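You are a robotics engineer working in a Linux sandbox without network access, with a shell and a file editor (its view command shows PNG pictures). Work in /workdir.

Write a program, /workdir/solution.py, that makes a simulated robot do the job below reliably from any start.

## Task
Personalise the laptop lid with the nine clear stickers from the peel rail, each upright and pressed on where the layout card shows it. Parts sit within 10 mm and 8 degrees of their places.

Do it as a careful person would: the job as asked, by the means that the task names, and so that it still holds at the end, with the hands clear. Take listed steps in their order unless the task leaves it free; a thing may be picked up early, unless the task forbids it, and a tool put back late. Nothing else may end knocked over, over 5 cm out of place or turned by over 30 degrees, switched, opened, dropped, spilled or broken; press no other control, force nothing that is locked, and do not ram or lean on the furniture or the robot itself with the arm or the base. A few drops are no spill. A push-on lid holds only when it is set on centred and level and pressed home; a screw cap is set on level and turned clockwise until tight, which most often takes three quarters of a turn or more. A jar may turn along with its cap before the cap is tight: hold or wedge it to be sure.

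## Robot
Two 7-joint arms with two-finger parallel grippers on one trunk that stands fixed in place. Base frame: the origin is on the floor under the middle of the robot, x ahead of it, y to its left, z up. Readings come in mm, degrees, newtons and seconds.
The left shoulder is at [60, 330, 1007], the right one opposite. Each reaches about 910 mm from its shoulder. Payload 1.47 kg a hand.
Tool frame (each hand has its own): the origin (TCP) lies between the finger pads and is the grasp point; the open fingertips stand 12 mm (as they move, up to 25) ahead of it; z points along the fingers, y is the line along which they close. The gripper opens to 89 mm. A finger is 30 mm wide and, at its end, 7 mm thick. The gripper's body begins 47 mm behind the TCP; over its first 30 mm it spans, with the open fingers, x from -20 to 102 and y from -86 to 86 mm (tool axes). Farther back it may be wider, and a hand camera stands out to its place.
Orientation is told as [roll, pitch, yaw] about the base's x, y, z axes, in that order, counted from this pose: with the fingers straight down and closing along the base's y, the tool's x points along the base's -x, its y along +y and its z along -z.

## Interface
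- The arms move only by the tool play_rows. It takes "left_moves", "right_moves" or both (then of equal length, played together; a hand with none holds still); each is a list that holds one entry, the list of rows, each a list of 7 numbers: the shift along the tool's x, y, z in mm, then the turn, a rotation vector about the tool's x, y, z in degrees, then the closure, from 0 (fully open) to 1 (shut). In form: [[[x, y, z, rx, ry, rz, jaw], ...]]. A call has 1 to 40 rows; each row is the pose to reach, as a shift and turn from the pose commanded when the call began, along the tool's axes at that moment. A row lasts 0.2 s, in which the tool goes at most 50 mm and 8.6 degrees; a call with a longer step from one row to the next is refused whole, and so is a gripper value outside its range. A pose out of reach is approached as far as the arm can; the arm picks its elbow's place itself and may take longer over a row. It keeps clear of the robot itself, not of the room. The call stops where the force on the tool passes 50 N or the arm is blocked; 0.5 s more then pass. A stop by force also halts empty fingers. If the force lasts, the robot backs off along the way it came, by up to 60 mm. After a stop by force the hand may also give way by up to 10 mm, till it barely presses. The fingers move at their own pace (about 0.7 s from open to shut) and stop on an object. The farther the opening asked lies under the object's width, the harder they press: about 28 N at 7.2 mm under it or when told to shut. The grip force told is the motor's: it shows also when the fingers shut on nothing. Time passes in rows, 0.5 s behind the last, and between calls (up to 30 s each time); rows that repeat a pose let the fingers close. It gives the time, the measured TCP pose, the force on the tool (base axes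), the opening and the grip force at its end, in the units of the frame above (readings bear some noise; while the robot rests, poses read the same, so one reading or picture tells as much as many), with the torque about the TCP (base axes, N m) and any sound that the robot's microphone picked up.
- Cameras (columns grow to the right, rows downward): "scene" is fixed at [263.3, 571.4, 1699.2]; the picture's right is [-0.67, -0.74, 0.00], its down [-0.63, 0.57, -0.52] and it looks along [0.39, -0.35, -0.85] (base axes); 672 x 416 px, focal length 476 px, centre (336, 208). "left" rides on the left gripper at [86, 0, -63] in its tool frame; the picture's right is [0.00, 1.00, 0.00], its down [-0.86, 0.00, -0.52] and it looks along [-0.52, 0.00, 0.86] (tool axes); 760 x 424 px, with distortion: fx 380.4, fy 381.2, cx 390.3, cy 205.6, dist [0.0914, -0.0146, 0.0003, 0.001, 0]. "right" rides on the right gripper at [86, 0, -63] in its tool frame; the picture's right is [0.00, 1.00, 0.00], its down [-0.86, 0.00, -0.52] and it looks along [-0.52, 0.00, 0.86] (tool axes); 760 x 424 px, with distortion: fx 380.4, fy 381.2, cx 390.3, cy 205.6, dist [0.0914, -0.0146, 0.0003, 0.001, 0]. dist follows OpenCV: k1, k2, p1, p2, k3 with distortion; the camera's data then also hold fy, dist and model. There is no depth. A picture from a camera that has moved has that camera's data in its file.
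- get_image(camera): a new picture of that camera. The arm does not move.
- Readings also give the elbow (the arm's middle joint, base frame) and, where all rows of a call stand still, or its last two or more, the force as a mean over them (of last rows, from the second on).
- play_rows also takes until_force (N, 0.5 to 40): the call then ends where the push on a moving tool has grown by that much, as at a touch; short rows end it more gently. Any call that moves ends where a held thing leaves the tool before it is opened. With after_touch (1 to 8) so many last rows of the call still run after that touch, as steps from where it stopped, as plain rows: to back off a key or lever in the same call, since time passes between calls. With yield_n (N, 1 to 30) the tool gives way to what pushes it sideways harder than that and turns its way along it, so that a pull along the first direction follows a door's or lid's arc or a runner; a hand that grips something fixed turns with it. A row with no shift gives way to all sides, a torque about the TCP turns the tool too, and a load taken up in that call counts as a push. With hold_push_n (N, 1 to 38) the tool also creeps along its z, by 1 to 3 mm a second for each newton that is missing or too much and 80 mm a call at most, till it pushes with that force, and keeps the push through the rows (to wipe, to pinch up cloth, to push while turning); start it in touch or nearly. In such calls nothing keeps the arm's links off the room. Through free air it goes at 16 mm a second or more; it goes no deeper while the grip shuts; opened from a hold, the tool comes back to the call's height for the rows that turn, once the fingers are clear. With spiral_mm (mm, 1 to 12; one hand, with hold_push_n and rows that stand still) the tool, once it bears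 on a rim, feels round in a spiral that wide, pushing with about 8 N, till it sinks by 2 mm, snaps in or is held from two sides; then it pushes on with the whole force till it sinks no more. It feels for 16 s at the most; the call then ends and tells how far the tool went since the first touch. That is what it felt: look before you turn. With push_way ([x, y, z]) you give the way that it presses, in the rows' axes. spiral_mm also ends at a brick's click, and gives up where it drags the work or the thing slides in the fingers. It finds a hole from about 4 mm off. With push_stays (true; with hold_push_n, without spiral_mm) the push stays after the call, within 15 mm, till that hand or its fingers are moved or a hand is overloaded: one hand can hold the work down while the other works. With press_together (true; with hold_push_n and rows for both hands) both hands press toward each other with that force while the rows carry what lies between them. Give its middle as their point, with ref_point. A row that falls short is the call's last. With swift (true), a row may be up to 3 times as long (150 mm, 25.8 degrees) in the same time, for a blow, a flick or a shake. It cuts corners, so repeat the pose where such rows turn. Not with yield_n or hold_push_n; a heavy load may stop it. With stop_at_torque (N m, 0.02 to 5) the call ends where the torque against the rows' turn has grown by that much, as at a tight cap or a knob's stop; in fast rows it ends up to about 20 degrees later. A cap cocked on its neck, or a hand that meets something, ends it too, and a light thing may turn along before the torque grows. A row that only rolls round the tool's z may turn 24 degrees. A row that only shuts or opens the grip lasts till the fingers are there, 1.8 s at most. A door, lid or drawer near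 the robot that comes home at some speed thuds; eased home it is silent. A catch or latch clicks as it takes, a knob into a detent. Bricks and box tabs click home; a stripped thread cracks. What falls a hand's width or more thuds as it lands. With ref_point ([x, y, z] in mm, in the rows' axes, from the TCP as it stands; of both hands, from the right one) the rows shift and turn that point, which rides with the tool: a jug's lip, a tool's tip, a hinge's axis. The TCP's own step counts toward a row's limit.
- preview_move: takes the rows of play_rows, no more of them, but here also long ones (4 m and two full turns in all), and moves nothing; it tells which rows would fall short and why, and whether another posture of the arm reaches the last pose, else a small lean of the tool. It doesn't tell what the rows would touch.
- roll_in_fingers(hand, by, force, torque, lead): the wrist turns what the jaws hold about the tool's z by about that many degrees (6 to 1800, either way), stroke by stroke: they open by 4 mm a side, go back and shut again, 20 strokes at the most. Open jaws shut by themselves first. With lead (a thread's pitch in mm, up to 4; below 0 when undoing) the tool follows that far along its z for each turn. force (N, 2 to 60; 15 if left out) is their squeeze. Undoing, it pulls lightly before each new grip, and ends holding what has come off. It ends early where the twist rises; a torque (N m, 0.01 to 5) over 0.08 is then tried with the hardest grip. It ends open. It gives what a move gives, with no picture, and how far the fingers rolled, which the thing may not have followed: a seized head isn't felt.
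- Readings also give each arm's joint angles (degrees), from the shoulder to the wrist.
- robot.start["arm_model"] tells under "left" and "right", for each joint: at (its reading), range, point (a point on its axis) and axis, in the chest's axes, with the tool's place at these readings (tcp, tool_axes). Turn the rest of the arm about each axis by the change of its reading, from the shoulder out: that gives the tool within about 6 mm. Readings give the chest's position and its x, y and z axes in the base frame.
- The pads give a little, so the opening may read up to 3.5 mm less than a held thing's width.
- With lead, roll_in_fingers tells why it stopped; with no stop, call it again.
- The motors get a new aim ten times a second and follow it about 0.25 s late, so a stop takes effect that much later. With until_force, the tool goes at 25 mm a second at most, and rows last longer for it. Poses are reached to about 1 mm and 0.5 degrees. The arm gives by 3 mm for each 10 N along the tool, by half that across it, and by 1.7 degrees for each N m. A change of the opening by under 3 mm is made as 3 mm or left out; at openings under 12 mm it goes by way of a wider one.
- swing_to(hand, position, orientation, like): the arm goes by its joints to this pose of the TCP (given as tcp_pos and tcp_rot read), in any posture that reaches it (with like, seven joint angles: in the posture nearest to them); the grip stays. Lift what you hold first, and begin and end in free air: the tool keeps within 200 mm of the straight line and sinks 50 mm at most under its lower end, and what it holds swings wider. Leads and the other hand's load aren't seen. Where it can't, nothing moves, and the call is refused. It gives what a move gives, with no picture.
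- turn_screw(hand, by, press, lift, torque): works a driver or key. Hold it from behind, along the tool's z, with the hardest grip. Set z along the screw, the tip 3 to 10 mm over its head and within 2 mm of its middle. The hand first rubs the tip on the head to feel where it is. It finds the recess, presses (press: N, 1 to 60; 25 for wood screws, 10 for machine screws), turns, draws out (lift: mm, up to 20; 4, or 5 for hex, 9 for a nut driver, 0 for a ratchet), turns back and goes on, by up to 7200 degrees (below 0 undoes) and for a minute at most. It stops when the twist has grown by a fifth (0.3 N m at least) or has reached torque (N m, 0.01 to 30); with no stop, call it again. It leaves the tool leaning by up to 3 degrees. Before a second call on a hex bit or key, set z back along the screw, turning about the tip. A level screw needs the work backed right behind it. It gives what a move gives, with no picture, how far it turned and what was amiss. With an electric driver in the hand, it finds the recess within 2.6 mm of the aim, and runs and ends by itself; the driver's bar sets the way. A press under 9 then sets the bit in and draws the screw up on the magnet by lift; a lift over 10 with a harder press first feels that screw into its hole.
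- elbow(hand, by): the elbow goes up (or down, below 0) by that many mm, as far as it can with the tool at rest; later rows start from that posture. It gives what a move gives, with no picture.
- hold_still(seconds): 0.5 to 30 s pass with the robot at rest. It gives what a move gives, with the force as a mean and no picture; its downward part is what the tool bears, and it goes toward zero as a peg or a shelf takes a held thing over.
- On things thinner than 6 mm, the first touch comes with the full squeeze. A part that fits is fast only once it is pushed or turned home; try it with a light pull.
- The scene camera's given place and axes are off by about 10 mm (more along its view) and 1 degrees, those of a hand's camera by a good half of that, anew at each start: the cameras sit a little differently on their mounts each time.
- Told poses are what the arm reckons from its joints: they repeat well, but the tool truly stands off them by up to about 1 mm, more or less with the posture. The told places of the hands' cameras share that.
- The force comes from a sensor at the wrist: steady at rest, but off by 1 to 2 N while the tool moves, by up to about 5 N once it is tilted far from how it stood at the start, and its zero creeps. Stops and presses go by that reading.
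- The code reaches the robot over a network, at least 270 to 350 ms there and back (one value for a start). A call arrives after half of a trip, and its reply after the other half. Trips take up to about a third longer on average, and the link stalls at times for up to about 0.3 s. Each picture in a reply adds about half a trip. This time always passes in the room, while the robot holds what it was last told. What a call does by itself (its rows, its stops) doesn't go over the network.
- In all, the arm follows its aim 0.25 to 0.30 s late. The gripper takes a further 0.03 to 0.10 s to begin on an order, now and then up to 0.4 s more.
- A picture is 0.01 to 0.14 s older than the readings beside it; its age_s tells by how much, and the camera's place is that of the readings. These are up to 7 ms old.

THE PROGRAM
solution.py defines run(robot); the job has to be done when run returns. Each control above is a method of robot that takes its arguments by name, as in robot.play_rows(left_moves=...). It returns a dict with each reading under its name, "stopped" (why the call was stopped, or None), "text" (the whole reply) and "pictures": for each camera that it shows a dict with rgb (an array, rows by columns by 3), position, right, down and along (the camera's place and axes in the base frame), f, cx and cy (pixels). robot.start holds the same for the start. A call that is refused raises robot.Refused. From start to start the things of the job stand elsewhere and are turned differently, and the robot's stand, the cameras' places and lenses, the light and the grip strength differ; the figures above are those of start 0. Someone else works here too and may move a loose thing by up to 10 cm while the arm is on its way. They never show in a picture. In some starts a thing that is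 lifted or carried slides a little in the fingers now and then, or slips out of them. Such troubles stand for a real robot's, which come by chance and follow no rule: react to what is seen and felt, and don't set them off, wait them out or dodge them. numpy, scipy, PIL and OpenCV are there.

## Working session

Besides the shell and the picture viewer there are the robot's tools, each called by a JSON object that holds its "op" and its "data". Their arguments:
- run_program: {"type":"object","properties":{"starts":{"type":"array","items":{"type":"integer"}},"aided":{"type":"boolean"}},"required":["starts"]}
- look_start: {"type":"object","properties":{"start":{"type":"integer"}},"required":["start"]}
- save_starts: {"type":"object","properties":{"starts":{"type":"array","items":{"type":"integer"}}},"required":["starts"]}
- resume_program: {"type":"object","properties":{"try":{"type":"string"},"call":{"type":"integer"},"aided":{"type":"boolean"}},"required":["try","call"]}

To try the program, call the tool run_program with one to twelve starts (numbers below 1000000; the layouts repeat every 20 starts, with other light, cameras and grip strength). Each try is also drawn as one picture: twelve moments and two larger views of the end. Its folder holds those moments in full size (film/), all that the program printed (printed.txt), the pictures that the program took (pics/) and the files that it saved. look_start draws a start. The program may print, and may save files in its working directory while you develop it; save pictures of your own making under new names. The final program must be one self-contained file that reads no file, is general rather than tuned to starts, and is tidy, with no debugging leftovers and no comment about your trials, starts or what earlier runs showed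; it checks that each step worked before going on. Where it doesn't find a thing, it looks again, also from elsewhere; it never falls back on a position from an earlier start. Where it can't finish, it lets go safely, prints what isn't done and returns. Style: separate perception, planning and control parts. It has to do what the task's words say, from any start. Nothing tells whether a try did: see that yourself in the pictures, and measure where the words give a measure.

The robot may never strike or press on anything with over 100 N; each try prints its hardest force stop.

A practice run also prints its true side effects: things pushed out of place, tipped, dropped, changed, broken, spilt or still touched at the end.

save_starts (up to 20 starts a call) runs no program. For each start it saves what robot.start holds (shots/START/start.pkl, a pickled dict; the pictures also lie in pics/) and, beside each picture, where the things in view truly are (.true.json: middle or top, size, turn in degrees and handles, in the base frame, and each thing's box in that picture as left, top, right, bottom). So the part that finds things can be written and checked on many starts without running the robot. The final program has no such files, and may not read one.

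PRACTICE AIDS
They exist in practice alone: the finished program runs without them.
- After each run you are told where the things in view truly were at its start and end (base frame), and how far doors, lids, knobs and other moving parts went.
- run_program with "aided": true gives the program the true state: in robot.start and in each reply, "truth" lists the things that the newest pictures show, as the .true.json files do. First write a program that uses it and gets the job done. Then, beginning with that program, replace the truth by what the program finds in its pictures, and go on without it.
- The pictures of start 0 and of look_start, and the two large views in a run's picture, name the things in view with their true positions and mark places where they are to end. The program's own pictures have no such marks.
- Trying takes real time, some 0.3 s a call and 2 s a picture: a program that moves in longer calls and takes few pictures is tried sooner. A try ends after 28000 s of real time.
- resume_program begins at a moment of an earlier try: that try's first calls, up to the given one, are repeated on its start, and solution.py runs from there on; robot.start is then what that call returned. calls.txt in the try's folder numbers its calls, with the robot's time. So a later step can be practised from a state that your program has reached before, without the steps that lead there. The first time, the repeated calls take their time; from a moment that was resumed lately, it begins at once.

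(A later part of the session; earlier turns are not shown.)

```bash
cd /workdir/dev && cat src/40_plan.py src/50_control.py
```

```text
# ----------------------------------------------------------------------------
# Planning
# ----------------------------------------------------------------------------

PICK_DIPS = (30, 42)
LAY_DIPS = (95, 92, 100, 105)           # past upright, so that the leading finger lands on the sticker first
MAKESHIFT_LAY_DIPS = (88, 82, 75, 68, 62, 57)
PUT_BACK_DIPS = (68, 60, 50, 42, 30)
RIGHT_ARM_REST = Pose(np.array([180.0, -830.0, 1070.0]), hand_axes(-80, 90, -90))
MEETING_PLACE = np.array([430.0, 0.0, 1020.0])
HAND_OVER_GAP = 26.0                    # between the two hands' fingertips, so that each holds one tab

# First looks over the table: point looked at, distance, heading of the hand.
CARD_SEARCH = (([740, 310], 520, 0), ([740, 450], 560, 15), ([760, 80], 560, -10), ([720, -200], 560, -30))
RAIL_SEARCH = (([610, -130], 450, -20), ([640, -230], 540, -30), ([520, -80], 540, -20), ([650, 150], 560, 0))

# Views that calibrate the camera over the lid: distance, dip, spin, how far off the middle of the picture.
CALIBRATION_VIEWS = ((300, 80, 25, 0.0), (250, 75, 90, 0.4), (170, 85, 90, -0.5),
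                     (260, 62, 180, 0.0), (180, 65, 180, 0.4), (210, 75, 250, 0.5))


def view_of(target, distance, axes, aside=0.0):
    """The pose from which the hand's camera sees the target past the fingers."""
    return Pose(target - axes @ (CAMERA_SEAT + distance * (CAMERA_CLEAR_RAY + [0, aside, 0])), axes)


def views_of(target, distance, heading, dip, spin, aside=0.0):
    """That pose and stand-ins for it, for the case that it is out of reach."""
    return [view_of(target, distance + lean * 2, hand_axes(heading, dip - lean, spin + more), aside)
            for lean in (0, 10, 20, 30) for more in (0, 12, 25)]


def rail_views(line, left_end, right_end):
    """Choices of poses for close views of a row that reaches so far to the left and right of `line`."""
    middle, quarter = (left_end + right_end) / 2, (left_end - right_end) / 4
    return [views_of(line.point(0, middle + quarter), 250, line.heading, 90, 10),
            views_of(line.point(0, middle - quarter), 270, line.heading - 25, 85, 25),
            views_of(line.point(0, middle - 1.5 * quarter), 300, line.heading - 60, 65, 25)]


def lid_views(point):
    """Choices of poses for wide views of a point on the lid, from several sides on account of glare."""
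    return [views_of(point, distance, 0, dip, spin)
            for distance, dip, spin in ((400, 70, 180), (300, 70, 20), (300, 80, 90))]


def fingertips_at(point, axes):
    return Pose(point - FINGERTIP * axes[:, 2], axes)


def fold_of(sticker):
    """Where the tab at the near end of a sticker folds up."""
    return sticker.moved(TAB - STICKER_LENGTH / 2, 0)


def pinch_pose(fold, dip, spin, depth=GRIP_DEPTH):
    """The hand's pose when it holds the tab that rises from this fold."""
    axes = hand_axes(fold.heading, dip, spin)
    return fingertips_at(fold.position - (TAB - depth) * axes[:, 2], axes)


class Peel:
    """The way to pinch the end of a sticker that overhangs the rail, and to peel it off."""

    def __init__(self, sticker, dip, spin):
        creep = (dip - PICK_DIPS[0]) / 6        # a steeper pinch draws the tab out a little as it shuts
        self.sticker, self.spin = sticker, spin
        grip = pinch_pose(fold_of(sticker), dip, spin, GRIP_DEPTH + creep)
        along, ahead = grip.axes[:, 2], heading_vector(sticker.heading)
        self.ready = grip.shifted(35 * UP - 45 * along)
        self.entry = self.ready.shifted(50 * UP)
        self.approach = [grip.shifted(-back * along) for back in (30, 15, 0, 0, 0)]
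        self.lift = [grip.shifted(up * UP + on * ahead) for up, on in ((5, 0), (15, 3), (40, 10), (80, 10), (115, -10))]
        self.key_poses = [self.entry, grip, self.lift[-1]]


def meeting_poses(side):
    """A hand's poses well before and at a hand-over; the sticker stands on edge, so that it cannot droop."""
    axes = hand_axes(90, 5, 180) if side == "right" else hand_axes(-90, -5, 180)
    meeting = fingertips_at(MEETING_PLACE - HAND_OVER_GAP / 2 * axes[:, 2], axes)
    return [meeting.shifted(-220 * axes[:, 2]), meeting]


@dataclass(frozen=True)
class Fetch:
    """Which hand peels a sticker, and how. After a hand-over the left hand holds it by its upper end."""
    side: str
    dip: float
    spin: float

    @property
    def by_top(self):
        return self.side == "right"

    @property
    def free_rows(self):
        """The rows of the motif that the left hand's fingers leave in view."""
        half = round(STICKER_LENGTH * Motif.SCALE / 2)
        return slice(half, None) if self.by_top else slice(half)

    def laying(self, place):
        """The place, headed away from the end that the left hand holds, and that hand's spin."""
        return (place.moved(0, 0, 180), -self.spin) if self.by_top else (place, self.spin)


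class LayDown:
    """The way to roll a sticker down from its free end, to let go of it and to rub it."""

    def __init__(self, lying, spin, dip, lid=None):
        self.ahead = ahead = heading_vector(lying.heading)
        self.pins = dip > 85                    # whether the leading finger lands on the sticker as it opens
        fold = fold_of(lying).moved(-2, 0)      # a sticker may spring on a little when it is let go, but not back
        self.down = down = pinch_pose(fold, dip, spin)

        # The free end lands a little beyond its place and is drawn back, since slack film jams under the fingers.
        # Once it lies flat the glue takes, and the fold comes down in small steps on an arc that leaves it lying.
        first_dip = min(dip, LAY_DIPS[0])
        on, up = 2 * TAB * (1 - np.cos(np.radians(first_dip))), 2 * TAB * np.sin(np.radians(first_dip))
        arc = [(TAB * (1 - np.cos(slope)), TAB * np.sin(slope)) for slope in np.radians(range(48, 0, -8))]
        stations = [(first_dip, on + 18, up + 6), (first_dip, on + 3, up - 5)]
        stations += [(dip, *station) for station in [(12, 20), (7, 16)] + arc if station[1] < up - 5]
        self.roll = [pinch_pose(fold, held_at, spin).shifted(on * ahead + up * UP) for held_at, on, up in stations]
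        self.hover = down.shifted(90 * UP + 30 * ahead)
        self.outlook = view_of(lid.position, 270, turn("y", -10) @ down.axes) if lid else self.hover
        self.key_poses = [self.outlook, self.hover, self.roll[0], down, down.shifted(-30 * ahead)]

        # The lower edge of the shut fingertips dabs the tab and rubs two lanes. It trails, so that it cannot plough.
        lower = 1 if dip > 90 else -1
        edge = lower * FINGER_THICKNESS * (np.sin(np.radians(dip)) * ahead + np.cos(np.radians(dip)) * UP)
        tab, end = 1 - TAB, lower * (STICKER_LENGTH / 2 - 4)
        self.rubs = [[fingertips_at(lying.point(on, left) - edge, down.axes) for on in ends]
                     for ends, left in (((tab, tab), 0), ((end, -end), 4), ((end, -end), -4))]


def plan_lay_down(kinematics, lying, spin, dips, lid=None):
    """The first way to lay a sticker that the arm can reach, after a look at the lid if it goes there; or None."""
    ways = (LayDown(lying, spin, dip, lid) for dip in dips)
    return next((way for way in ways if kinematics.posture(way.key_poses) is not None), None)


def plan_fetch(kinematics, sticker, place, lid, ruled_out):
    """The simplest way to get a sticker into the left hand such that it can then be laid."""
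    for lay_dips in (LAY_DIPS, MAKESHIFT_LAY_DIPS):
        for side, spin, dip in itertools.product(("left", "right"), (90, -90), PICK_DIPS):
            fetch = Fetch(side, dip, spin)
            if (fetch not in ruled_out and kinematics[side].posture(Peel(sticker, dip, spin).key_poses) is not None
                    and plan_lay_down(kinematics["left"], *fetch.laying(place), lay_dips, lid) is not None):
                return fetch
    raise Trouble("neither hand can reach it")


# ----------------------------------------------------------------------------
# Control
# ----------------------------------------------------------------------------

ARM_GIVE = 1.0              # mm per newton that a rise must make up before a push is gone
OUTWARD_GIVE = 0.35         # how far the hand strays away from the shoulder for each mm that the arm gives upward


class OutOfReach(Trouble):
    """An arm did not get to a pose."""


class Arm:
    """Moves one hand in base-frame poses; `readings` are the robot's latest, shared by both arms."""

    def __init__(self, robot, side, readings):
        self.robot, self.side, self.readings = robot, side, readings
        self.kinematics = Kinematics(robot.start, side)
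        self.mount = Mount()
        self.opening = FULL_OPENING

    def reading(self, name):
        return self.readings[f"{self.side}_{name}"]

    @property
    def pose(self):
        return Pose(np.array(self.reading("tcp_pos"), float), turn("xyz", self.reading("tcp_rot")) @ FINGERS_DOWN)

    @property
    def joints(self):
        return np.array(self.reading("joint angles"), float)

    def holds_film(self):
        return self.opening == 0 and self.reading("width") > 0.15

    def photograph(self):
        return Picture(self.robot.get_image(camera=self.side)["pictures"][self.side], self.mount)

    def command(self, control, **arguments):
        try:
            self.readings.update(control(**arguments))
        except self.robot.Refused as refusal:
            raise OutOfReach(f"a move of the {self.side} arm was refused ({refusal})") from refusal

    def follow(self, way, step=40.0, opening=None, **options):
        """Go through the poses of `way` in rows of at most `step`, while the fingers go to `opening`."""
        opening = self.opening if opening is None else opening
        start = last = self.pose
        rows = []
        for goal in way:
            shift, rotation = goal.position - last.position, last.turn_to(goal)
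            count = int(max(np.linalg.norm(shift) / step, np.linalg.norm(rotation) / 8)) + 1
            for share in np.arange(1, count + 1) / count:
                here = Pose(last.position + share * shift,
                            last.axes @ Rotation.from_rotvec(share * rotation, degrees=True).as_matrix())
                rows.append([*(start.axes.T @ (here.position - start.position)).tolist(),
                             *start.turn_to(here).tolist(), 1 - opening / FULL_OPENING])
            last = goal
        self.command(self.robot.play_rows, **{f"{self.side}_moves": [rows]}, **options)
        self.opening = opening

    @property
    def push_way(self):
        """The way to aim a push such that the hand bears straight down."""
        way = -UP - OUTWARD_GIVE * heading_vector(heading_of(self.pose.position - self.kinematics.shoulder))
        return way / np.linalg.norm(way)

    def press(self, force, way=None, **options):
        """Bear down with that force, on the spot or along `way`."""
        self.follow(way or [self.pose] * 7, hold_push_n=force, push_way=(self.pose.axes.T @ self.push_way).tolist(),
                    **options)

    def stroke(self, force, goal):
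        """Bear down with that force and go level to over `goal`; what a stop cuts short is made up."""
        for _ in range(3):
            end = goal.shifted((self.pose.position[2] - goal.position[2]) * UP)
            self.press(force, [self.pose] * 5 + [end] * 2, step=5)
            if np.linalg.norm((self.pose.position - goal.position)[:2]) < 4:
                return

    def let_up(self, force, clearance=0.0):
        """Take back a push of that force, and rise by about `clearance` more."""
        self.follow([self.pose.shifted(clearance * UP - ARM_GIVE * force * self.push_way)] * 2, step=8)

    def move(self, way, step=40.0):
        """Follow `way` through free air and make sure that the hand has come to its end."""
        self.follow(way, step)
        for _ in range(2):
            may_go_on = self.pose.is_near(way[-1], 25, 8) or "left the tool" in (self.readings["stopped"] or "")
            if may_go_on and not self.pose.is_near(way[-1], 1.5, 1) and not self.is_pushing():
                self.follow([way[-1]] * 2)
        if not self.pose.is_near(way[-1], 4, 2):
            raise OutOfReach(f"the {self.side} hand did not reach its pose")

    def glide(self, goal, step):
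        """Go to a pose close over a surface, on past a stop at which glue lets go of a finger."""
        for _ in range(3):
            self.follow([goal], step)
            if "left the tool" not in (self.readings["stopped"] or ""):
                return

    def is_pushing(self):
        return np.linalg.norm(self.reading("wrist_force")) > 10

    def rise_to(self, height):
        if self.pose.position[2] < height:
            self.follow([self.pose.shifted((height - self.pose.position[2]) * UP)], step=20)

    def set_opening(self, opening):
        if opening != self.opening:
            self.follow([self.pose], opening=opening)

    def first_reachable(self, poses):
        return next((pose for pose in poses if self.kinematics.posture([pose]) is not None), poses[-1])

    def travel(self, poses):
        """Go through free air to the first pose, in a posture from which the others can follow."""
        posture = self.kinematics.posture(poses, self.joints)
        if posture is None:
            raise OutOfReach(f"a pose is out of the {self.side} arm's reach")
        self.swing(poses[0], posture)
        if not self.pose.is_near(poses[0], 4, 2):
            self.move(poses[:1])

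    def swing(self, goal, posture, splits=2):
        """Swing by the joints; a swing that is too wide for one go is made in halves."""
        angles = Rotation.from_matrix(goal.axes @ FINGERS_DOWN).as_euler("xyz", degrees=True)
        try:
            self.command(self.robot.swing_to, hand=self.side, position=goal.position.tolist(),
                         orientation=angles.tolist(), like=posture.tolist())
        except OutOfReach:
            if not splits:
                return self.move([goal])
            halfway = (self.joints + posture) / 2
            stop = self.kinematics.forward(halfway)[0]
            stop.position[2] = max(stop.position[2], goal.position[2], self.pose.position[2])
            self.swing(stop, halfway, splits - 1)
            self.swing(goal, posture, splits - 1)
```

```bash
cd /workdir/dev && cat src/10_geometry.py src/20_picture.py src/25_features.py
```

```text
"""Put the clear stickers from the peel rail on the laptop lid, as the layout card shows them.

The left hand's camera reads the card and ties it to the lid by the print that both show. Each
sticker is pinched at its overhanging end, peeled off, rolled down on its place, released under
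pressure and rubbed flat. Where the left arm cannot do both the pick and the laying, the right hand
peels the sticker and hands it over.
"""
import itertools
from collections import Counter
from dataclasses import dataclass

import cv2
import numpy as np
from scipy.ndimage import gaussian_filter, maximum_filter1d
from scipy.optimize import least_squares, linear_sum_assignment
from scipy.spatial.transform import Rotation

# ----------------------------------------------------------------------------
# Dimensions and geometry (mm, degrees, newtons; base frame unless stated)
# ----------------------------------------------------------------------------

UP = np.array([0.0, 0.0, 1.0])
FINGERS_DOWN = np.diag([-1.0, 1.0, -1.0])       # tool axes at roll = pitch = yaw = 0
FINGERTIP = 24.2                                # from the TCP to the nearly shut tips
FINGER_THICKNESS = 7.0
FULL_OPENING = 89.0
SHOULDER_CLEARANCE = 262.0                      # of a wrist from the other arm's shoulder
CAMERA_SEAT = np.array([86.0, 0.0, -63.0])      # hand camera, tool frame
CAMERA_CLEAR_RAY = np.array([-0.40, 0.0, 0.917])

STICKER_COUNT = 9
STICKER_LENGTH = 52.0
STICKER_WIDTH = 38.0
TAB = STICKER_LENGTH / 3                        # the end part that folds up in the fingers
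GRIP_DEPTH = 13.5                               # how much of the tab the fingers take
PLACE_TOLERANCE = (10.0, 8.0)
WORK_HEIGHT = 790.0                             # rough level of lid and rail, for the first search
CARD_FACING = np.array([-0.88, 0.0, 0.475])     # rough normal of a card that leans back and faces the robot


class Trouble(Exception):
    """A step did not work out."""


def turn(axis, degrees):
    return Rotation.from_euler(axis, degrees, degrees=True).as_matrix()


def heading_vector(heading):
    return turn("z", heading)[:, 0]


def heading_of(vector):
    return float(np.degrees(np.arctan2(vector[1], vector[0])))


def wrapped(degrees):
    return (degrees + 180.0) % 360.0 - 180.0


def hand_axes(heading, dip, spin):
    """Fingers point along `heading`, `dip` below level.

    `spin` puts the camera behind (0), to the right (90), ahead (180) or to the left (-90).
    """
    return turn("z", heading) @ turn("y", dip - 90) @ turn("z", spin) @ FINGERS_DOWN


@dataclass
class Pose:
    position: np.ndarray
    axes: np.ndarray

    def shifted(self, shift):
        return Pose(self.position + shift, self.axes)

    def turn_to(self, other):
        """Rotation vector to the other pose, in this pose's axes."""
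        return Rotation.from_matrix(self.axes.T @ other.axes).as_rotvec(degrees=True)

    def is_near(self, other, mm, degrees):
        return (np.linalg.norm(other.position - self.position) < mm
                and np.linalg.norm(self.turn_to(other)) < degrees)


@dataclass
class Spot:
    """A place on a level surface, with the heading that is 'up' for what lies there."""
    position: np.ndarray
    heading: float

    def point(self, ahead, left):
        return self.position + turn("z", self.heading) @ [ahead, left, 0.0]

    def moved(self, ahead, left, degrees=0.0):
        return Spot(self.point(ahead, left), wrapped(self.heading + degrees))

    def offset_of(self, other):
        """(ahead, left, degrees) that lead from this spot to the other."""
        ahead, left, _ = turn("z", -self.heading) @ (other.position - self.position)
        return np.array([ahead, left, wrapped(other.heading - self.heading)])

    def is_near(self, other, mm, degrees):
        offset = self.offset_of(other)
        return np.hypot(*offset[:2]) < mm and abs(offset[2]) < degrees


class Kinematics:
    """The joints of one arm, from the model that the robot tells."""

    def __init__(self, start, side):
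        model = start["arm_model"][side]
        chest, origin = np.array(start["chest axes"]).T, np.array(start["chest position"])
        self.rest = np.array(model["at"], float)
        self.limits = np.array(model["range"], float)
        self.limits[3, 0] = 28.0        # the elbow is never stretched out
        self.limits[5, 0] = 0.0         # the wrist bends one way only, so that no move has to flip it
        self.points = np.array(model["point"]) @ chest.T + origin
        self.shoulder, self.other_shoulder = self.points[1], self.points[1] * [1, -1, 1]
        axes = np.array(model["axis"]) @ chest.T
        self.axes = axes / np.linalg.norm(axes, axis=1, keepdims=True)
        tool_axes = Rotation.from_matrix(chest @ np.array(model["tool_axes"]).T).as_matrix()
        self.tool = Pose(chest @ model["tcp"] + origin, tool_axes)

    def forward(self, joints):
        """The tool's pose, the Jacobian (turns weighted as a 300 mm lever) and the wrist's place."""
        turns = Rotation.from_rotvec(self.axes * (joints - self.rest)[:, None], degrees=True).as_matrix()
        rotation, shift = np.eye(3), np.zeros(3)
        points, axes = np.empty((7, 3)), np.empty((7, 3))
        for i in range(7):
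            points[i], axes[i] = rotation @ self.points[i] + shift, rotation @ self.axes[i]
            rotation = rotation @ turns[i]
            shift = points[i] - rotation @ self.points[i]
        pose = Pose(rotation @ self.tool.position + shift, rotation @ self.tool.axes)
        return pose, np.vstack([np.cross(axes, pose.position - points).T, 300 * axes.T]), points[5]

    def solve(self, goal, seed):
        """Joint angles for a pose, by damped least squares from a seed; or None."""
        joints, (lowest, highest) = np.array(seed, float), (self.limits + [8, -8]).T
        for _ in range(40):
            pose, jacobian, wrist = self.forward(joints)
            error = np.r_[goal.position - pose.position, 300 * cv2.Rodrigues(goal.axes @ pose.axes.T)[0].ravel()]
            if np.abs(error).max() < 0.5:
                return joints if np.linalg.norm(wrist - self.other_shoulder) > SHOULDER_CLEARANCE else None
            for _ in range(2):
                step = np.degrees(jacobian.T @ np.linalg.solve(jacobian @ jacobian.T + 100 * np.eye(6), error))
                jacobian[:, np.where(step > 0, joints >= highest, joints <= lowest)] = 0
            joints = np.clip(joints + step * 30 / max(np.abs(step).max(), 30), lowest, highest)
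        return None

    def strain(self, joints):
        """Low for postures far from the joints' ends and from singularities, with the elbow up."""
        room = np.minimum(joints - self.limits[:, 0], self.limits[:, 1] - joints)
        dexterity = np.linalg.svd(self.forward(joints)[1], compute_uv=False)[-1]
        return np.sum((15 / room) ** 2) + (60 / dexterity) ** 2 + (joints[2] / 50) ** 2

    def posture(self, poses, current=None):
        """Easiest joint angles at the first pose from which the others follow, or None."""
        base = heading_of(poses[0].position - self.shoulder) * self.axes[0, 2]
        best, lowest = None, np.inf
        for wrist, roll in itertools.product((-140, -70, 0, 70, 140), (-110, 0, 110)):
            chain = [np.array([base, 10, 0, 110, wrist, 60 - abs(wrist) / 4, roll], float)]
            for pose in poses:
                chain.append(self.solve(pose, chain[-1]))
                if chain[-1] is None:
                    break
            else:
                cost = max(self.strain(joints) for joints in chain[1:])
                if current is not None:
                    cost += np.abs(chain[1] - current).max() / 150
                if cost < lowest:
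                    best, lowest = chain[1], cost
        return best


# ----------------------------------------------------------------------------
# Perception
# ----------------------------------------------------------------------------

FAINT_MATCH = 0.45      # likeness to a motif that is worth a closer look
GOOD_MATCH = 0.80       # likeness that counts as the motif


@dataclass
class Sheet:
    """A rectangle on a plane that a picture can be resampled onto, `scale` pixels a mm."""
    centre: np.ndarray
    right: np.ndarray
    up: np.ndarray
    width: float
    height: float
    scale: float

    @classmethod
    def level(cls, spot, width, height, scale):
        ahead = heading_vector(spot.heading)
        return cls(spot.position, np.cross(ahead, UP), ahead, width, height, scale)

    @property
    def normal(self):
        return np.cross(self.right, self.up)

    @property
    def shape(self):
        return round(self.height * self.scale), round(self.width * self.scale)

    def points(self, pixels):
        flat = (np.asarray(pixels, float) - (np.array(self.shape[::-1]) - 1) / 2) / self.scale
        return self.centre + flat[..., :1] * self.right - flat[..., 1:] * self.up

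    def grid(self):
        rows, columns = np.indices(self.shape)
        return self.points(np.dstack([columns, rows]))


class Mount:
    """How a hand camera truly sits, against its told place: shift and turn in its own axes."""

    def __init__(self):
        self.error = np.zeros(6)

    def correct(self, position, axes):
        return (position + axes @ self.error[:3],
                axes @ cv2.Rodrigues(np.radians(self.error[3:]))[0])


class Picture:
    def __init__(self, data, mount):
        self.rgb = np.ascontiguousarray(data["rgb"])
        self.mount = mount
        self.slack = np.zeros(3)        # how far the arm stood off its reckoning
        self.told_position = np.array(data["position"], float)
        self.told_axes = Rotation.from_matrix(
            np.column_stack([data["right"], data["down"], data["along"]])).as_matrix()
        self.lens = np.array([[data["f"], 0, data["cx"]], [0, data.get("fy", data["f"]), data["cy"]], [0, 0, 1]])
        self.distortion = np.array(data.get("dist", np.zeros(5)), float)

    @property
    def camera(self):
        return self.mount.correct(self.told_position + self.slack, self.told_axes)

    def project(self, points):
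        """Pixels of points; those far outside the view get pixels outside the picture."""
        position, axes = self.camera
        local = (np.asarray(points, float) - position) @ axes
        depth = np.maximum(local[..., 2], 1e-3)
        x, y = np.clip(local[..., 0] / depth, -1.3, 1.3), np.clip(local[..., 1] / depth, -1.0, 1.0)
        k1, k2, p1, p2, k3 = self.distortion
        r2 = x * x + y * y
        gain = 1 + r2 * (k1 + r2 * (k2 + r2 * k3))
        bent = np.stack([x * gain + 2 * p1 * x * y + p2 * (r2 + 2 * x * x),
                         y * gain + 2 * p2 * x * y + p1 * (r2 + 2 * y * y)], axis=-1)
        return bent * np.diag(self.lens)[:2] + self.lens[:2, 2]

    def rays(self, pixels):
        flat = cv2.undistortPoints(np.asarray(pixels, float).reshape(-1, 1, 2), self.lens, self.distortion)
        return np.c_[flat[:, 0], np.ones(len(flat))] @ self.camera[1].T

    def hits(self, pixels, origin, normal):
        """Where the pixels' rays meet a plane."""
        position, rays = self.camera[0], self.rays(pixels)
        return position + rays * (((origin - position) @ normal) / (rays @ normal))[:, None]

    def middle(self, height):
        """The point at that height in the middle of what the fingers leave free of the view."""
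        return self.hits([self.lens[:2, 2] - [0, 60]], height * UP, UP)[0]

    def resample(self, sheet):
        """The picture as seen on the sheet, and a mask of where it has data."""
        pixels = self.project(sheet.grid()).astype(np.float32)
        image = cv2.remap(self.rgb, pixels, None, cv2.INTER_CUBIC)
        seen = ((pixels > 1) & (pixels < np.array(self.rgb.shape[1::-1]) - 2)).all(axis=-1)
        return image, seen


class Features:
    """Keypoints of an image, for matching it with other views of the same print."""

    def __init__(self, image, mask=None):
        grey = cv2.cvtColor(image, cv2.COLOR_RGB2GRAY)
        grey = (255 * (grey / max(np.percentile(grey, 99), 1)).clip(0, 1) ** 0.7).astype(np.uint8)
        if mask is not None:
            mask = cv2.erode(mask.astype(np.uint8), np.ones((7, 7), np.uint8))
        finder = cv2.SIFT_create(3000, contrastThreshold=0.02, enable_precise_upscale=True)
        keypoints, self.descriptors = finder.detectAndCompute(grey, mask)
        self.pixels = np.array([keypoint.pt for keypoint in keypoints]).reshape(-1, 2)

    def match(self, other, tolerance, perspective=False):
        """Pairs of pixels, here and in the other image, that agree on one mapping."""
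        nothing = np.zeros((0, 2)), np.zeros((0, 2))
        if min(len(self.pixels), len(other.pixels)) < 8:
            return nothing
        nearest = cv2.BFMatcher().knnMatch(self.descriptors, other.descriptors, k=2)
        clear = {tuple(other.pixels[a.trainIdx]): a.queryIdx for a, b in nearest if a.distance < 0.85 * b.distance}
        if len(clear) < 8:
            return nothing
        here, there = self.pixels[list(clear.values())], np.array(list(clear))
        fit = cv2.findHomography if perspective else cv2.estimateAffinePartial2D
        mapping, agree = fit(here, there, method=cv2.RANSAC, ransacReprojThreshold=tolerance, maxIters=10000)
        return nothing if mapping is None else (here[agree.ravel() > 0], there[agree.ravel() > 0])


def common_pixels(pictures, sheet):
    """For each two pictures, the pixels where both show the same points on or near the sheet."""
    features = [Features(*picture.resample(sheet)) for picture in pictures]
    links = []
    for i, j in itertools.combinations(range(len(pictures)), 2):
        here, there = features[i].match(features[j], 0.8 * sheet.scale, perspective=True)
        if len(here) >= 15:
            some = np.linspace(0, len(here) - 1, min(len(here), 50)).astype(int)
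            here, there = here[some], there[some]
            links.append((pictures[i], pictures[i].project(sheet.points(here)),
                          pictures[j], pictures[j].project(sheet.points(there))))
    return links


def disagreement(links, origin, normal):
    """How far apart linked pixels fall on a plane."""
    return np.concatenate([(first.hits(here, origin, normal) - second.hits(there, origin, normal)).ravel()
                           for first, here, second, there in links])


def calibrate(mount, pictures, place, height_known=False):
    """Fit the camera's mount to views of a level print near `place`; gives the print's height."""
    height = place[2]
    for _ in range(1 if height_known else 2):
        links = common_pixels(pictures, Sheet.level(Spot(np.r_[place[:2], height], 0), 210, 180, 1.6))
        if len(links) < 2 * len(pictures) - 3:
            raise Trouble("too few views of the lid's picture match")

        def residuals(values):
            mount.error = values[:6]
            for picture, slack in zip(pictures, values[7:].reshape(-1, 3)):
                picture.slack = slack
            return np.r_[2 * disagreement(links, values[6] * UP, UP), 20 * height_known * (values[6] - place[2]),
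                         values[:3] / 8, values[3:6], 2 * values[7:]]

        fit = least_squares(residuals, np.r_[mount.error, height, np.zeros(3 * len(pictures))],
                            loss="soft_l1", max_nfev=30)
        misfit, height = np.median(np.abs(residuals(fit.x))), fit.x[6]
    if misfit > 1 or np.abs(fit.x[7:]).max() > 3:
        mount.error = np.zeros(6)
        raise Trouble("the views of the lid's picture disagree")
    return height
```

```bash
cd /workdir/dev && cat src/30_card.py src/35_rail.py; cat spy.py e25.py e27.py sum.sh t9.py
```

```text
def disc(radius):
    return cv2.getStructuringElement(cv2.MORPH_ELLIPSE, (2 * round(radius) + 1,) * 2)


def plain_marks(image, scale):
    """Boxes (left, top, right, bottom) of sticker-sized coloured marks that stand alone on a plain ground."""
    smooth = cv2.GaussianBlur(image, (0, 0), 0.7)
    ground = cv2.medianBlur(image, 2 * round(40 * scale) + 1) + np.float32(8)
    ratio = (smooth + np.float32(8)) / ground
    coloured = (np.ptp(ratio, axis=2) > 0.2) & (np.ptp(ground, axis=2) < 0.3 * ground.max(axis=2))
    marked = np.abs(ratio - 1).max(axis=2) > 0.15
    joined = cv2.morphologyEx(coloured.astype(np.uint8), cv2.MORPH_CLOSE, disc(4 * scale))
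    count, labels, stats, _ = cv2.connectedComponentsWithStats(joined)
    boxes = []
    for label in range(1, count):
        size = stats[label, 2:4] / scale
        if not (14 < size.max() < 1.1 * STICKER_LENGTH and size.min() > 3):
            continue
        near = cv2.dilate((labels == label).astype(np.uint8), disc(8 * scale))
        ring = smooth[cv2.dilate(near, disc(4 * scale)) > near] + np.float32(8)
        if (np.abs(ring / np.median(ring, axis=0) - 1).max(axis=1) > 0.15).mean() < 0.2:
            pieces = cv2.connectedComponents((marked & (near > 0)).astype(np.uint8))[1]
            rows, columns = np.nonzero(np.isin(pieces, pieces[(labels == label) & (pieces > 0)]))
            if rows.size:
                boxes.append([columns.min(), rows.min(), columns.max(), rows.max()])
    return np.array(boxes, int).reshape(-1, 4)


def find_card(picture):
    """Rough middle of the layout card: the largest group of marks on a plain ground, or None."""
    boxes = plain_marks(picture.rgb, 0.5)
    if len(boxes) < 5:
        return None
    middles = (boxes[:, :2] + boxes[:, 2:]) / 2
    close = np.linalg.norm(middles[:, None] - middles, axis=2) < 150
    group = middles[close[close.sum(axis=1).argmax()]]
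    if len(group) < 5:
        return None
    middle = (group.min(axis=0) + group.max(axis=0)) / 2
    return picture.hits([middle], (WORK_HEIGHT + 25) * UP, UP)[0]


def chroma(image):
    """Colour without brightness, as a complex number whose angle is the hue."""
    red, green, blue = np.moveaxis(image.astype(np.float32), -1, 0)
    return (red - (green + blue) / 2) + 0.866j * (green - blue)


class Motif:
    """What is printed on one sticker, as the card shows it, and where it belongs on the lid."""
    SCALE = 2.0

    def __init__(self, patch, ground, place):
        self.white, self.place = (ground / ground.mean()).astype(np.float32), place
        colours = chroma(patch / self.white)
        total = (colours * np.abs(colours)).sum()
        self.hue = total / abs(total)
        self.shape = self.ink(colours)

    def __str__(self):
        ahead, left = self.place
        return f"the sticker for {-left:+.0f} mm across and {ahead:+.0f} mm up from the lid's print"

    def ink(self, colours):
        aligned = colours * np.conj(self.hue)
        return np.maximum(aligned.real - 1.5 * np.abs(aligned.imag), 0).astype(np.float32)

    def response(self, image, seen, scale, rows=slice(None)):
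        """Likeness to the motif (or to some rows of it) for each place in a resampled image."""
        shape = cv2.resize(self.shape, None, fx=scale / self.SCALE, fy=scale / self.SCALE, interpolation=cv2.INTER_AREA)
        first, last, _ = rows.indices(len(shape))
        window, shape = slice(first, len(image) - len(shape) + last), shape[first:last]
        ink = self.ink(chroma(image[window] / self.white))
        likeness = cv2.matchTemplate(ink, shape, cv2.TM_CCOEFF_NORMED)
        strength = cv2.matchTemplate(ink, shape / shape.sum(), cv2.TM_CCORR)
        in_view = cv2.matchTemplate(seen[window].astype(np.float32), shape / shape.sum(), cv2.TM_CCORR) > 0.99
        return likeness * np.minimum(strength / 15, 1) * in_view


def peak_of(response):
    """Height and sub-pixel place (from the middle; right, down) of the highest point."""
    row, column = np.unravel_index(response.argmax(), response.shape)
    place = np.array([column, row], float)
    for axis, (line, at) in enumerate(((response[row], column), (response[:, column], row))):
        if 0 < at < len(line) - 1:
            place[axis] += (line[at + 1] - line[at - 1]) / (2 * (2 * line[at] - line[at - 1] - line[at + 1]) + 1e-9)
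    return float(response[row, column]), place - (np.array(response.shape[::-1]) - 1) / 2


def match_motif(picture, motif, spot, reach, turns=(0,), rows=slice(None)):
    """Best likeness to the motif within `reach` of a spot, and the spot where it is found."""
    best = (-1.0, spot)
    for degrees in turns:
        turned = spot.moved(0, 0, degrees)
        sheet = Sheet.level(turned, STICKER_WIDTH + 2 * reach, STICKER_LENGTH + 2 * reach, Motif.SCALE)
        score, (right, down) = peak_of(motif.response(*picture.resample(sheet), Motif.SCALE, rows))
        if score > best[0]:
            best = score, turned.moved(-down / Motif.SCALE, -right / Motif.SCALE)
    return best


def upright_sheet(centre, normal, width, height, scale):
    """A sheet on a standing plane whose normal points to the viewer."""
    right = np.cross(UP, normal) / np.linalg.norm(np.cross(UP, normal))
    return Sheet(centre, right, np.cross(normal, right), width, height, scale)


def fit_card(pictures, rough_middle, tolerance):
    """The card's plane, from views of it that agree within `tolerance`."""
    centre, normal = rough_middle, CARD_FACING
    for _ in range(2):
        sheet = upright_sheet(centre, normal, 260, 170, 2.0)
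        links = common_pixels(pictures, sheet)
        if not links:
            raise Trouble("the views of the layout card do not match")

        def plane(values):
            tilted = normal + values[1] * sheet.right + values[2] * sheet.up
            return centre + values[0] * normal, tilted / np.linalg.norm(tilted)

        fit = least_squares(lambda values: disagreement(links, *plane(values)), np.zeros(3), loss="soft_l1")
        origin, normal = plane(fit.x)
        centre = links[0][0].hits(links[0][1], origin, normal).mean(axis=0)
    if np.percentile(np.abs(fit.fun), 75) > tolerance:
        raise Trouble("the views of the layout card disagree")
    return upright_sheet(centre, normal, 260, 170, 2.0)


def find_print(card_picture, card, picture):
    """Rough middle of the print that is already on the lid and that the card shows too, or None."""
    sheet = Sheet.level(Spot(picture.middle(WORK_HEIGHT), 0), 800, 700, 1.0)
    image, seen = picture.resample(sheet)
    off_card = (sheet.grid() - card.centre)[..., 0] < -80
    _, there = Features(*card_picture.resample(card)).match(Features(image, seen & off_card), 4)
    if len(there) < 10 or np.ptp(there, axis=0).min() < 40:
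        return None
    return sheet.points((there.min(axis=0) + there.max(axis=0)) / 2)


def similarity(source, target):
    """Least-squares turn and scale (as a complex factor) and the two means, for pixel pairs."""
    source, target = source @ [1, 1j], target @ [1, 1j]
    a, b = source - source.mean(), target - target.mean()
    return (b * a.conj()).sum() / (a * a.conj()).sum().real, source.mean(), target.mean()


class Lid:
    """The laptop lid, known by the print on it; `spot` is the print's middle, headed as on the card."""

    def __init__(self, top_view, middle, card_picture, card):
        sheet = Sheet.level(Spot(middle, 0), 240, 240, 1.4)
        on_card, on_lid = Features(*card_picture.resample(card)).match(Features(*top_view.resample(sheet)), 2)
        if len(on_card) < 20:
            raise Trouble("the card's picture does not match the lid")
        factor, card_mean, lid_mean = similarity(on_card, on_lid)
        self.spot = Spot(sheet.points([lid_mean.real, lid_mean.imag]), -np.degrees(np.angle(factor)))
        shrink = sheet.scale / (abs(factor) * card.scale)
        self.on_card = Sheet(card.points([card_mean.real, card_mean.imag]), shrink * card.right, shrink * card.up,
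                             460, 360, Motif.SCALE)
        self.sheet = Sheet.level(self.spot, 180, 140, 1.6)
        self.features = Features(*top_view.resample(self.sheet))

    def locate(self, picture, reach):
        """Where a picture shows the lid's spot, within about `reach` of the last one; or None."""
        sheet = Sheet.level(self.spot, self.sheet.width + 2 * reach, self.sheet.height + 2 * reach, self.sheet.scale)
        known, found = self.features.match(Features(*picture.resample(sheet)), 2.5)
        if len(known) < 15:
            return None
        factor, known_mean, found_mean = similarity(known, found)
        if abs(abs(factor) - 1) > 0.04:
            return None
        middle = found_mean + factor / abs(factor) * ((np.array(self.sheet.shape[::-1]) - 1) / 2 @ [1, 1j] - known_mean)
        return Spot(sheet.points([middle.real, middle.imag]), wrapped(self.spot.heading - np.degrees(np.angle(factor))))

    def is_under(self, points):
        """Whether points lie over the lid, taken with a margin."""
        local = (points - self.spot.position) @ turn("z", self.spot.heading)
        return (np.abs(local[..., :2]) < [140, 180]).all(axis=-1)

    def place_of(self, motif):
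        return self.spot.moved(*motif.place)


def read_layout(card_picture, lid):
    """The motifs that the card shows around the lid's print: the marks that share one ground."""
    image, seen = card_picture.resample(lid.on_card)
    seen[[0, -1]] = seen[:, [0, -1]] = False
    middles = [np.array([left + right, top + bottom]) / 2
               for left, top, right, bottom in plain_marks(image, Motif.SCALE)
               if seen[top:bottom + 1, left:right + 1].all()]
    if len(middles) < STICKER_COUNT:
        raise Trouble(f"only {len(middles)} stickers were read off the card")
    size = round(STICKER_WIDTH * Motif.SCALE), round(STICKER_LENGTH * Motif.SCALE)
    patches = [cv2.getRectSubPix(image, size, tuple(middle)) for middle in middles]
    grounds = np.array([np.median(np.concatenate([patch[:6], patch[-6:]]), axis=(0, 1)) for patch in patches])
    oddness = np.abs(grounds / np.median(grounds, axis=0) - 1).max(axis=1)
    chosen = np.argsort(oddness)[:STICKER_COUNT]
    if oddness[chosen].max() > 0.25:
        raise Trouble("not all the marks that were read lie on the card")
    places = ((np.array(lid.on_card.shape) - 1) / 2 - np.array(middles)[:, ::-1]) / Motif.SCALE
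    return [Motif(patches[index], grounds[index], places[index]) for index in chosen]


def lies_in_place(picture, motif, place):
    score, seen = match_motif(picture, motif, place, 15, range(-12, 13, 3))
    return score > GOOD_MATCH and seen.is_near(place, *PLACE_TOLERANCE)


def lid_kept_still(before, after, place):
    """Whether two pictures show the same colour edges (of prints, of the lid's rim) around a sticker's place."""
    sheet = Sheet.level(place, 190, 190, 1.0)
    usable = np.linalg.norm(sheet.grid() - place.position, axis=2) > 0.6 * STICKER_LENGTH
    edges = []
    for picture in (before, after):
        image, seen = picture.resample(sheet)
        light = image.mean(axis=2)
        bright = seen & (light > 0.4 * np.median(light[seen]))       # leaves out the black fingers
        usable &= cv2.erode(bright.astype(np.uint8), disc(5)) > 0
        edges.append(np.array(np.gradient(gaussian_filter(chroma(image) / (light + 20), 2.0))))
    first, second = (edge[:, usable].ravel() for edge in edges)
    return np.vdot(first, second).real > 0.35 * np.linalg.norm(first) * np.linalg.norm(second)


def find_row(picture, motifs, lid):
    """Rough spots of the motifs on the rail: in the straight row along which they match best."""
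    best_total, best = -1.0, {}
    for heading in range(-50, 51, 5):
        sheet = Sheet.level(Spot(picture.middle(WORK_HEIGHT), heading), 800, 600, 0.8)
        image, seen = picture.resample(sheet)
        seen &= ~lid.is_under(sheet.grid())
        responses = np.array([motif.response(image, seen, sheet.scale) for motif in motifs])
        totals = maximum_filter1d(responses.max(axis=2), 17, axis=1).sum(axis=0)
        if totals.max() > best_total:
            best_total, best = totals.max(), {}
            row = int(np.flatnonzero(totals == best_total).mean())
            responses[:, np.abs(np.arange(responses.shape[1]) - row) > 9] = 0
            for motif, response in zip(motifs, responses):
                score, offset = peak_of(response)
                if score > FAINT_MATCH:
                    best[motif] = Spot(sheet.points(offset + (np.array(sheet.shape[::-1]) - 1) / 2), heading)
    return best


def identify(pictures, motifs, line):
    """Spots of the motifs in close views of the row through `line`, each on a sticker of its own."""
    sheet = Sheet.level(line, 900, STICKER_LENGTH + 70, 1.5)
    views = [picture.resample(sheet) for picture in pictures]
    responses = np.array([np.max([motif.response(*view, sheet.scale) for view in views], axis=0) for motif in motifs])
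    profiles = responses.max(axis=1)
    best, span = profiles.max(axis=0), round(STICKER_WIDTH * sheet.scale)
    columns = np.flatnonzero((best == maximum_filter1d(best, 2 * span - 1)) & (best > GOOD_MATCH))
    scores = maximum_filter1d(profiles, span // 2, axis=1)[:, columns]
    spots = {}
    for index, slot in zip(*linear_sum_assignment(scores, maximize=True)):
        if scores[index, slot] > GOOD_MATCH:
            near = np.abs(np.arange(len(best)) - columns[slot]) < span / 2
            right, down = peak_of(responses[index] * near)[1] / sheet.scale
            spots[motifs[index]] = line.moved(-down, -right)
    return spots


def row_level(pictures, motifs, line):
    """The stickers' height, from the parallax between the views."""
    sightings = [(picture, identify([picture], motifs, line)) for picture in pictures]
    links = [(first, [first.project(here[motif].position)], second, [second.project(there[motif].position)])
             for (first, here), (second, there) in itertools.combinations(sightings, 2)
             for motif in here if motif in there]
    if not links:
        raise Trouble("no sticker on the rail was recognised in two views")
    fit = least_squares(lambda height: disagreement(links, height * UP, UP), line.position[2:], loss="cauchy")
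    if np.median(np.abs(fit.fun)) > 2:
        raise Trouble("the views of the rail disagree")
    return fit.x[0]


def row_turn(pictures, spots):
    """The turn from their spots' heading at which the motifs match best together."""
    turns = np.arange(-9, 10, 1.5)
    scores = [sum(max(match_motif(picture, motif, spot, 4, [degrees])[0] for picture in pictures)
                  for motif, spot in spots.items()) for degrees in turns]
    return 1.5 * peak_of(np.array([scores]))[1][0]


def measure_row(pictures, motifs, line):
    """Spots of those stickers that close views show in the row through `line`."""
    for _ in range(2):
        line = Spot(np.r_[line.position[:2], row_level(pictures, motifs, line)], line.heading)
        spots = identify(pictures, motifs, line)
        if not spots:
            raise Trouble("no sticker on the rail was recognised")
        line = Spot(np.mean([spot.position for spot in spots.values()], axis=0),
                    line.heading + row_turn(pictures, spots))
    return {motif: Spot(spot.position, line.heading) for motif, spot in spots.items()}


# ---- development logging (not part of the final program)
import functools, time as _time, traceback, pickle as _pickle
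_TARGET={'fir':(-135.4,31.4),'sun':(115.9,70.2),'mountain':(115.9,7),'letter r':(-126.8,-79),'letter i':(-84.5,-79),'letter d':(-42,-79),'letter e':(1,-79),'letter o':(84.3,-79),'letter n':(127.5,-79)}
_T={}; _N=[0]; _JOB=[None]
np.set_printoptions(precision=1,suppress=True,linewidth=200)
def _name(m): return min(_TARGET,key=lambda k:np.hypot(_TARGET[k][0]+22+m.place[1],_TARGET[k][1]-20.5-m.place[0]))
def _state(k):
    t=_T.get(f'clear {k} sticker'); lap=_T.get('laptop')
    if not t or not lap: return ''
    goal=Spot(np.array(lap['centre'],float),lap['yaw']-90).moved(_TARGET[k][1],-_TARGET[k][0])
    return f"[{k}: off {goal.offset_of(Spot(np.array(t['centre'],float),t['yaw']+90))} tilt {t['tilt']} z {t['foot_top_z']}]"
class _Spy:
    def __init__(self,robot): self._r=robot; self.start=robot.start; self.Refused=robot.Refused; self._take(robot.start)
    def _take(self,r): _T.update({t['name']:t for t in r.get('truth',[])})
    def __getattr__(self,n):
        def call(**k):
            _N[0]+=1
            try: r=getattr(self._r,n)(**k)
            except self.Refused as e: _N[0]-=1; print('##   REFUSED call',_N[0],n,k.get('hand'),np.round(k.get('like',0)),str(e)[:150]); raise
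            self._take(r)
            if r.get('stopped'): print('##   STOP call',_N[0],n,r['stopped'],[x for x in k if 'moves' not in x],r['text'][:200].replace('\n',' '))
            return r
        return call
def _wrap(cls,n):
    f=getattr(cls,n)
    def g(self,*a,**k):
        _JOB[0]=self
        for x in a:
            if isinstance(x,Motif): self._m=_name(x)
            if isinstance(x,Fetch): print('##  ',x)
        try: return f(*a,**k) if n=='release' else f(self,*a,**k)
        except Trouble as e: print('##   TROUBLE in',n,e); raise
        finally:
            rd=self.left.readings
            print('##',n,'call',_N[0],'t',rd['clock'],'w',rd['left_width'],rd['right_width'],_state(self._m) if hasattr(self,'_m') else '',flush=True)
            if n=='read_card' and self.lid is not None:
                print('##   lid',self.lid.spot.position,round(self.lid.spot.heading,1),'mount',self.left.mount.error,len(self.motifs))
                try: _pickle.dump((self.left.mount.error,self.lid.spot.position,self.lid.spot.heading,[vars(m) for m in self.motifs]),open('state.pkl','wb'))
                except Exception as e: print(e)
            if n=='survey_rail':
                for m,s in self.on_rail.items():
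                    t=_T.get(f'clear {_name(m)} sticker')
                    print('##   ',_name(m),s.position,round(s.heading,1),Spot(np.array(t['centre'],float),t['yaw']+90).offset_of(s) if t else '')
    setattr(cls,n,g)
for _n in ('read_card','survey_rail','peel','hand_over','lay','release','rub_down','put_back','search_lid'):
    if hasattr(Job,_n): _wrap(Job,_n)
_mm=match_motif
import sys as _sys
def match_motif(picture,motif,spot,*a):
    r=_mm(picture,motif,spot,*a); who=_sys._getframe(1).f_code.co_name
    if who in('peel','lay','lies_in_place'): print('##   see',who,_name(motif),round(r[0],2),spot.offset_of(r[1]))
    return r
_loc=Lid.locate
def _locate(self,p,reach):
    r=_loc(self,p,reach)
    if r is None or not r.is_near(self.spot,1.5,.7): print('##   lid',_sys._getframe(2).f_code.co_name,_sys._getframe(2).f_lineno,None if r is None else self.spot.offset_of(r))
    return r
Lid.locate=_locate
_ks=lid_kept_still
def lid_kept_still(*a):
    r=_ks(*a)
    if not r: print('##   lid moved at touch-down')
    return r
_fl=Job.feel_lid
def _feel(self,p):
    r=_fl(self,p); print('##   felt',p,r); return r
Job.feel_lid=_feel
_run=run
def run(robot):
    try: _run(_Spy(robot))
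    except Exception: print('## CRASH',traceback.format_exc())
    for k in _TARGET: print('## END',_state(k))
    print('\n'*3000)

_td=Job.touch_down
def _touch(self,arm,way):
    r=_td(arm,way)
    if not r: print('##   TROUBLE touch_down rejected',arm.pose.position-way.down.position,arm.reading('wrist_force'))
    else: print('##   down',arm.pose.position-way.down.position,arm.reading('wrist_force'),'dip',round(float(np.degrees(np.arctan2(-way.down.axes[2,2],way.down.axes[:,2]@way.ahead)))),_state(getattr(self,'_m','x')))
    return r
Job.touch_down=_touch

_fetch=Job.fetch; _once=set()
def _f(self,motif,leeway):
    r=_fetch(self,motif,leeway)
    if _name(motif) in ('sun','letter o','letter d','mountain') and motif not in _once:
        _once.add(motif); print('##  ',r); raise Trouble('forced')
    return r
Job.fetch=_f
#!/bin/bash
# compact summary of runs
for r in "$@"; do echo "== $r"; grep -E 'STOP|TROUBLE|CRASH|Setback|one:|Cannot|##   lid [a-z]|Error|  File' $r/printed.txt | grep -v ' None$' | cut -c1-170
grep '##   see' $r/printed.txt | python3 -c "
import sys,re,collections
d=collections.defaultdict(list)
for l in sys.stdin:
    m=re.match(r'##   see (\w+) (.*?) (-?[\d.]+) \[(.*)\]',l); v=[float(x) for x in m[4].split()]
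    d[m[1]].append(f'{m[2][-3:].strip()[-3:] if not m[2].startswith(\"letter\") else m[2][-1]}:{float(m[3]):.2f}({v[0]:.0f},{v[1]:.0f},{v[2]:.0f})')
for k in ('lay',): print(k,*d[k])
"
grep '## END' $r/printed.txt | sed -E 's/## END \[(letter )?//; s/: off//; s/tilt 0 z \[77[678].0, 77[89].0\]\]//' | tr -s ' ' | tr '\n' ' '; echo; done
from ev import *
from layouts import *
st=pickle.load(open('/workdir/shots/0/start.pkl','rb')); K={s:Kinematics(st,s) for s in('left','right')}
dip=lambda w: 'X' if w is None else f"{np.degrees(np.arctan2(-w.hover.axes[2,2],w.hover.axes[:,2]@w.ahead)):.0f}"
for s in map(int,sys.argv[1:]):
    T=truth(s); t=time.time()
    rail=Spot(np.array(T['sticker peel rail']['centre'])*[1,1,0]+810*UP,T['sticker peel rail']['yaw']+90)
    lap=Spot(np.array(T['laptop']['centre'])*[1,1,0]+777.5*UP,T['laptop']['yaw']-90); lid=lap.moved(20.5,22); o=[]
    for i,k in enumerate(ORDER):
        place=lap.moved(TARGET[k][1],-TARGET[k][0]); sp=rail.moved(-38,200-50*i)
        try:
            f=plan_fetch(K,sp,place,lid,()); w=plan_lay_down(K['left'],*f.laying(place),LAY_DIPS+MAKESHIFT_LAY_DIPS,lid)
            b=plan_lay_down(K[f.side],sp,f.spin,PUT_BACK_DIPS)
            o.append(f"{f.side[0]}{f.dip}{'+' if f.spin>0 else '-'}{dip(w)}/{dip(b)}")
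        except Trouble as e: o.append('NONE')
    print(s,' '.join(o),round(time.time()-t),flush=True)
```

```bash
cd /workdir/dev && grep -n -A22 'def put_back' src_v1/60_task.py; grep -n -A16 'class Peel' src_v1/40_plan.py; cd /workdir/runs; grep -l 'put_back' */printed.txt | head -30; ls -d 062*; grep -E 'put_back|peel call|Setback|Fetch|TROUBLE|STOP|down' 062*/printed.txt | cut -c1-190
```

```text
179:    def put_back(self):
180-        """Return the sticker in hand to where it was peeled off."""
181-        arm, way = self.last_peel
182-        if not arm.holds_film():
183-            self.hand_over(self.left, arm)
184-        arm.travel(way.key_poses[::-1])
185-        arm.move(way.lift[::-1] + way.approach[-1:], step=20)
186-        arm.set_opening(PINCH_OPENING)
187-        arm.move(way.approach[::-1] + [way.ready, way.entry], step=15)
188-
189-    # Placing
190-
191-    def plan_laying(self, motif, fetch, correction):
192-        place = self.lid.place_of(motif).moved(*correction)
193-        way = plan_lay_down(self.left.kinematics, place, fetch, self.lid.spot, LAY_DIPS + MAKESHIFT_LAY_DIPS)
194-        if way is None:
195-            raise Trouble("its place is out of reach")
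196-        return way
197-
198-    def hover_over(self, motif, fetch, correction=(0, 0)):
199-        """Bring the hand over a sticker's place, with looks at the lid; gives the way down and the last picture."""
200-        arm = self.left
201-        for _ in range(ATTEMPTS):
62:class Peel:
63-    """The way to pinch the end of a sticker that overhangs the rail, and to peel it off."""
64-
65-    def __init__(self, sticker, dip, spin):
66-        creep = (dip - PICK_DIPS[0]) / 6        # a steeper pinch draws the tab out a little as it shuts
67-        self.sticker, grip = sticker, pinch_pose(fold_of(sticker), dip, spin, GRIP_DEPTH + creep)
68-        along, ahead = grip.axes[:, 2], heading_vector(sticker.heading)
69-        self.ready = grip.shifted(35 * UP - 45 * along)
70-        self.entry = self.ready.shifted(50 * UP)
71-        self.approach = [grip.shifted(-back * along) for back in (30, 15, 0, 0, 0)]
72-        self.lift = [grip.shifted(up * UP + on * ahead) for up, on in ((5, 0), (15, 3), (40, 10), (80, 10), (115, -10))]
73-        self.key_poses = [self.entry, grip, self.lift[-1]]
74-
75-
76-def meeting_poses(side):
77-    """A hand's poses before and at a hand-over; the sticker stands on edge, so that it cannot droop."""
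78-    axes = hand_axes(90, 5, 180) if side == "right" else hand_axes(-90, -5, 180)
022_start8/printed.txt
029_start112/printed.txt
048_start319/printed.txt
056_start329/printed.txt
062_start319/printed.txt
062_start333/printed.txt
062_start319
062_start333
062_start319/printed.txt:##   TROUBLE in read_card only 3 stickers were read off the card
062_start319/printed.txt:## peel call 70 t 193.0 w 88.9 1.2 [sun: off [-178.2 -180.1  -10. ] tilt 34 z [905.0, 934.0]]
062_start319/printed.txt:##   Fetch(side='right', dip=30, spin=90)
062_start319/printed.txt:Setback with the sticker for +132 mm across and +51 mm up from the lid's print: forced.
062_start319/printed.txt:##   TROUBLE touch_down rejected [-3.9 -1.9 -9.9] [-1.1, 0.8, 0.0]
062_start319/printed.txt:##   TROUBLE in release it stuck to the fingers
062_start319/printed.txt:##   TROUBLE in put_back it stuck to the fingers
062_start319/printed.txt:## put_back call 102 t 278.6 w 88.9 0.4 [sun: off [-214.2 -177.1  -11. ] tilt 69 z [788.0, 839.0]]
062_start333/printed.txt:## peel call 43 t 118.7 w 88.8 0.3 [sun: off [-189.2 -233.1    1. ] tilt 31 z [906.0, 933.0]]
062_start333/printed.txt:##   Fetch(side='right', dip=30, spin=90)
062_start333/printed.txt:Setback with the sticker for +130 mm across and +51 mm up from the lid's print: forced.
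062_start333/printed.txt:##   down [-3.  -1.4 -6.9] [0.0, 0.4, 0.2] dip 68 [sun: off [-185.2 -232.1    1. ] tilt 54 z [799.0, 827.0]]
062_start333/printed.txt:## put_back call 73 t 198.2 w 88.4 0.0 [sun: off [-177.2 -232.1    0. ] tilt 1 z [810.0, 811.0]]
062_start333/printed.txt:## peel call 92 t 250.9 w 88.4 0.3 [sun: off [-190.2 -230.1    0. ] tilt 31 z [907.0, 934.0]]
062_start333/printed.txt:##   Fetch(side='right', dip=30, spin=90)
062_start333/printed.txt:##   down [-1.6 -0.2 -1.6] [0.8, -0.5, 11.5] dip 100 [sun: off [-7.2  4.9  0. ] tilt 0 z [777.0, 795.0]]
062_start333/printed.txt:## rub_down call 129 t 337.0 w 0.0 38.0 [sun: off [0.8 4.9 0. ] tilt 0 z [777.0, 778.0]]
062_start333/printed.txt:## peel call 141 t 363.1 w 88.8 0.3 [fir: off [-149.4 -635.4    1. ] tilt 32 z [906.0, 934.0]]
062_start333/printed.txt:##   Fetch(side='right', dip=30, spin=90)
062_start333/printed.txt:##   down [-1.6 -0.7 -1.1] [-2.2, -0.6, 12.4] dip 95 [fir: off [-8.4  1.6  0. ] tilt 0 z [777.0, 795.0]]
062_start333/printed.txt:##   STOP call 163 play_rows stopped in row 5 (left hand): the held thing left the tool; the commanded pose is now the measured one [] clock: 417.0 left_tcp_pos: [74
062_start333/printed.txt:## rub_down call 181 t 455.4 w 0.0 38.0 [fir: off [-0.4  1.6  0. ] tilt 0 z [777.0, 778.0]]
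062_start333/printed.txt:## peel call 192 t 472.6 w 0.3 38.0 [mountain: off [-123.  -533.1    1. ] tilt 32 z [906.0, 933.0]]
062_start333/printed.txt:##   Fetch(side='left', dip=30, spin=90)
062_start333/printed.txt:Setback with the sticker for +130 mm across and -14 mm up from the lid's print: forced.
062_start333/printed.txt:##   TROUBLE in put_back the sticker in hand cannot be put back on the rail
062_start333/printed.txt:## put_back call 192 t 472.6 w 0.3 38.0 [mountain: off [-123.  -533.1    1. ] tilt 32 z [906.0, 933.0]]
```

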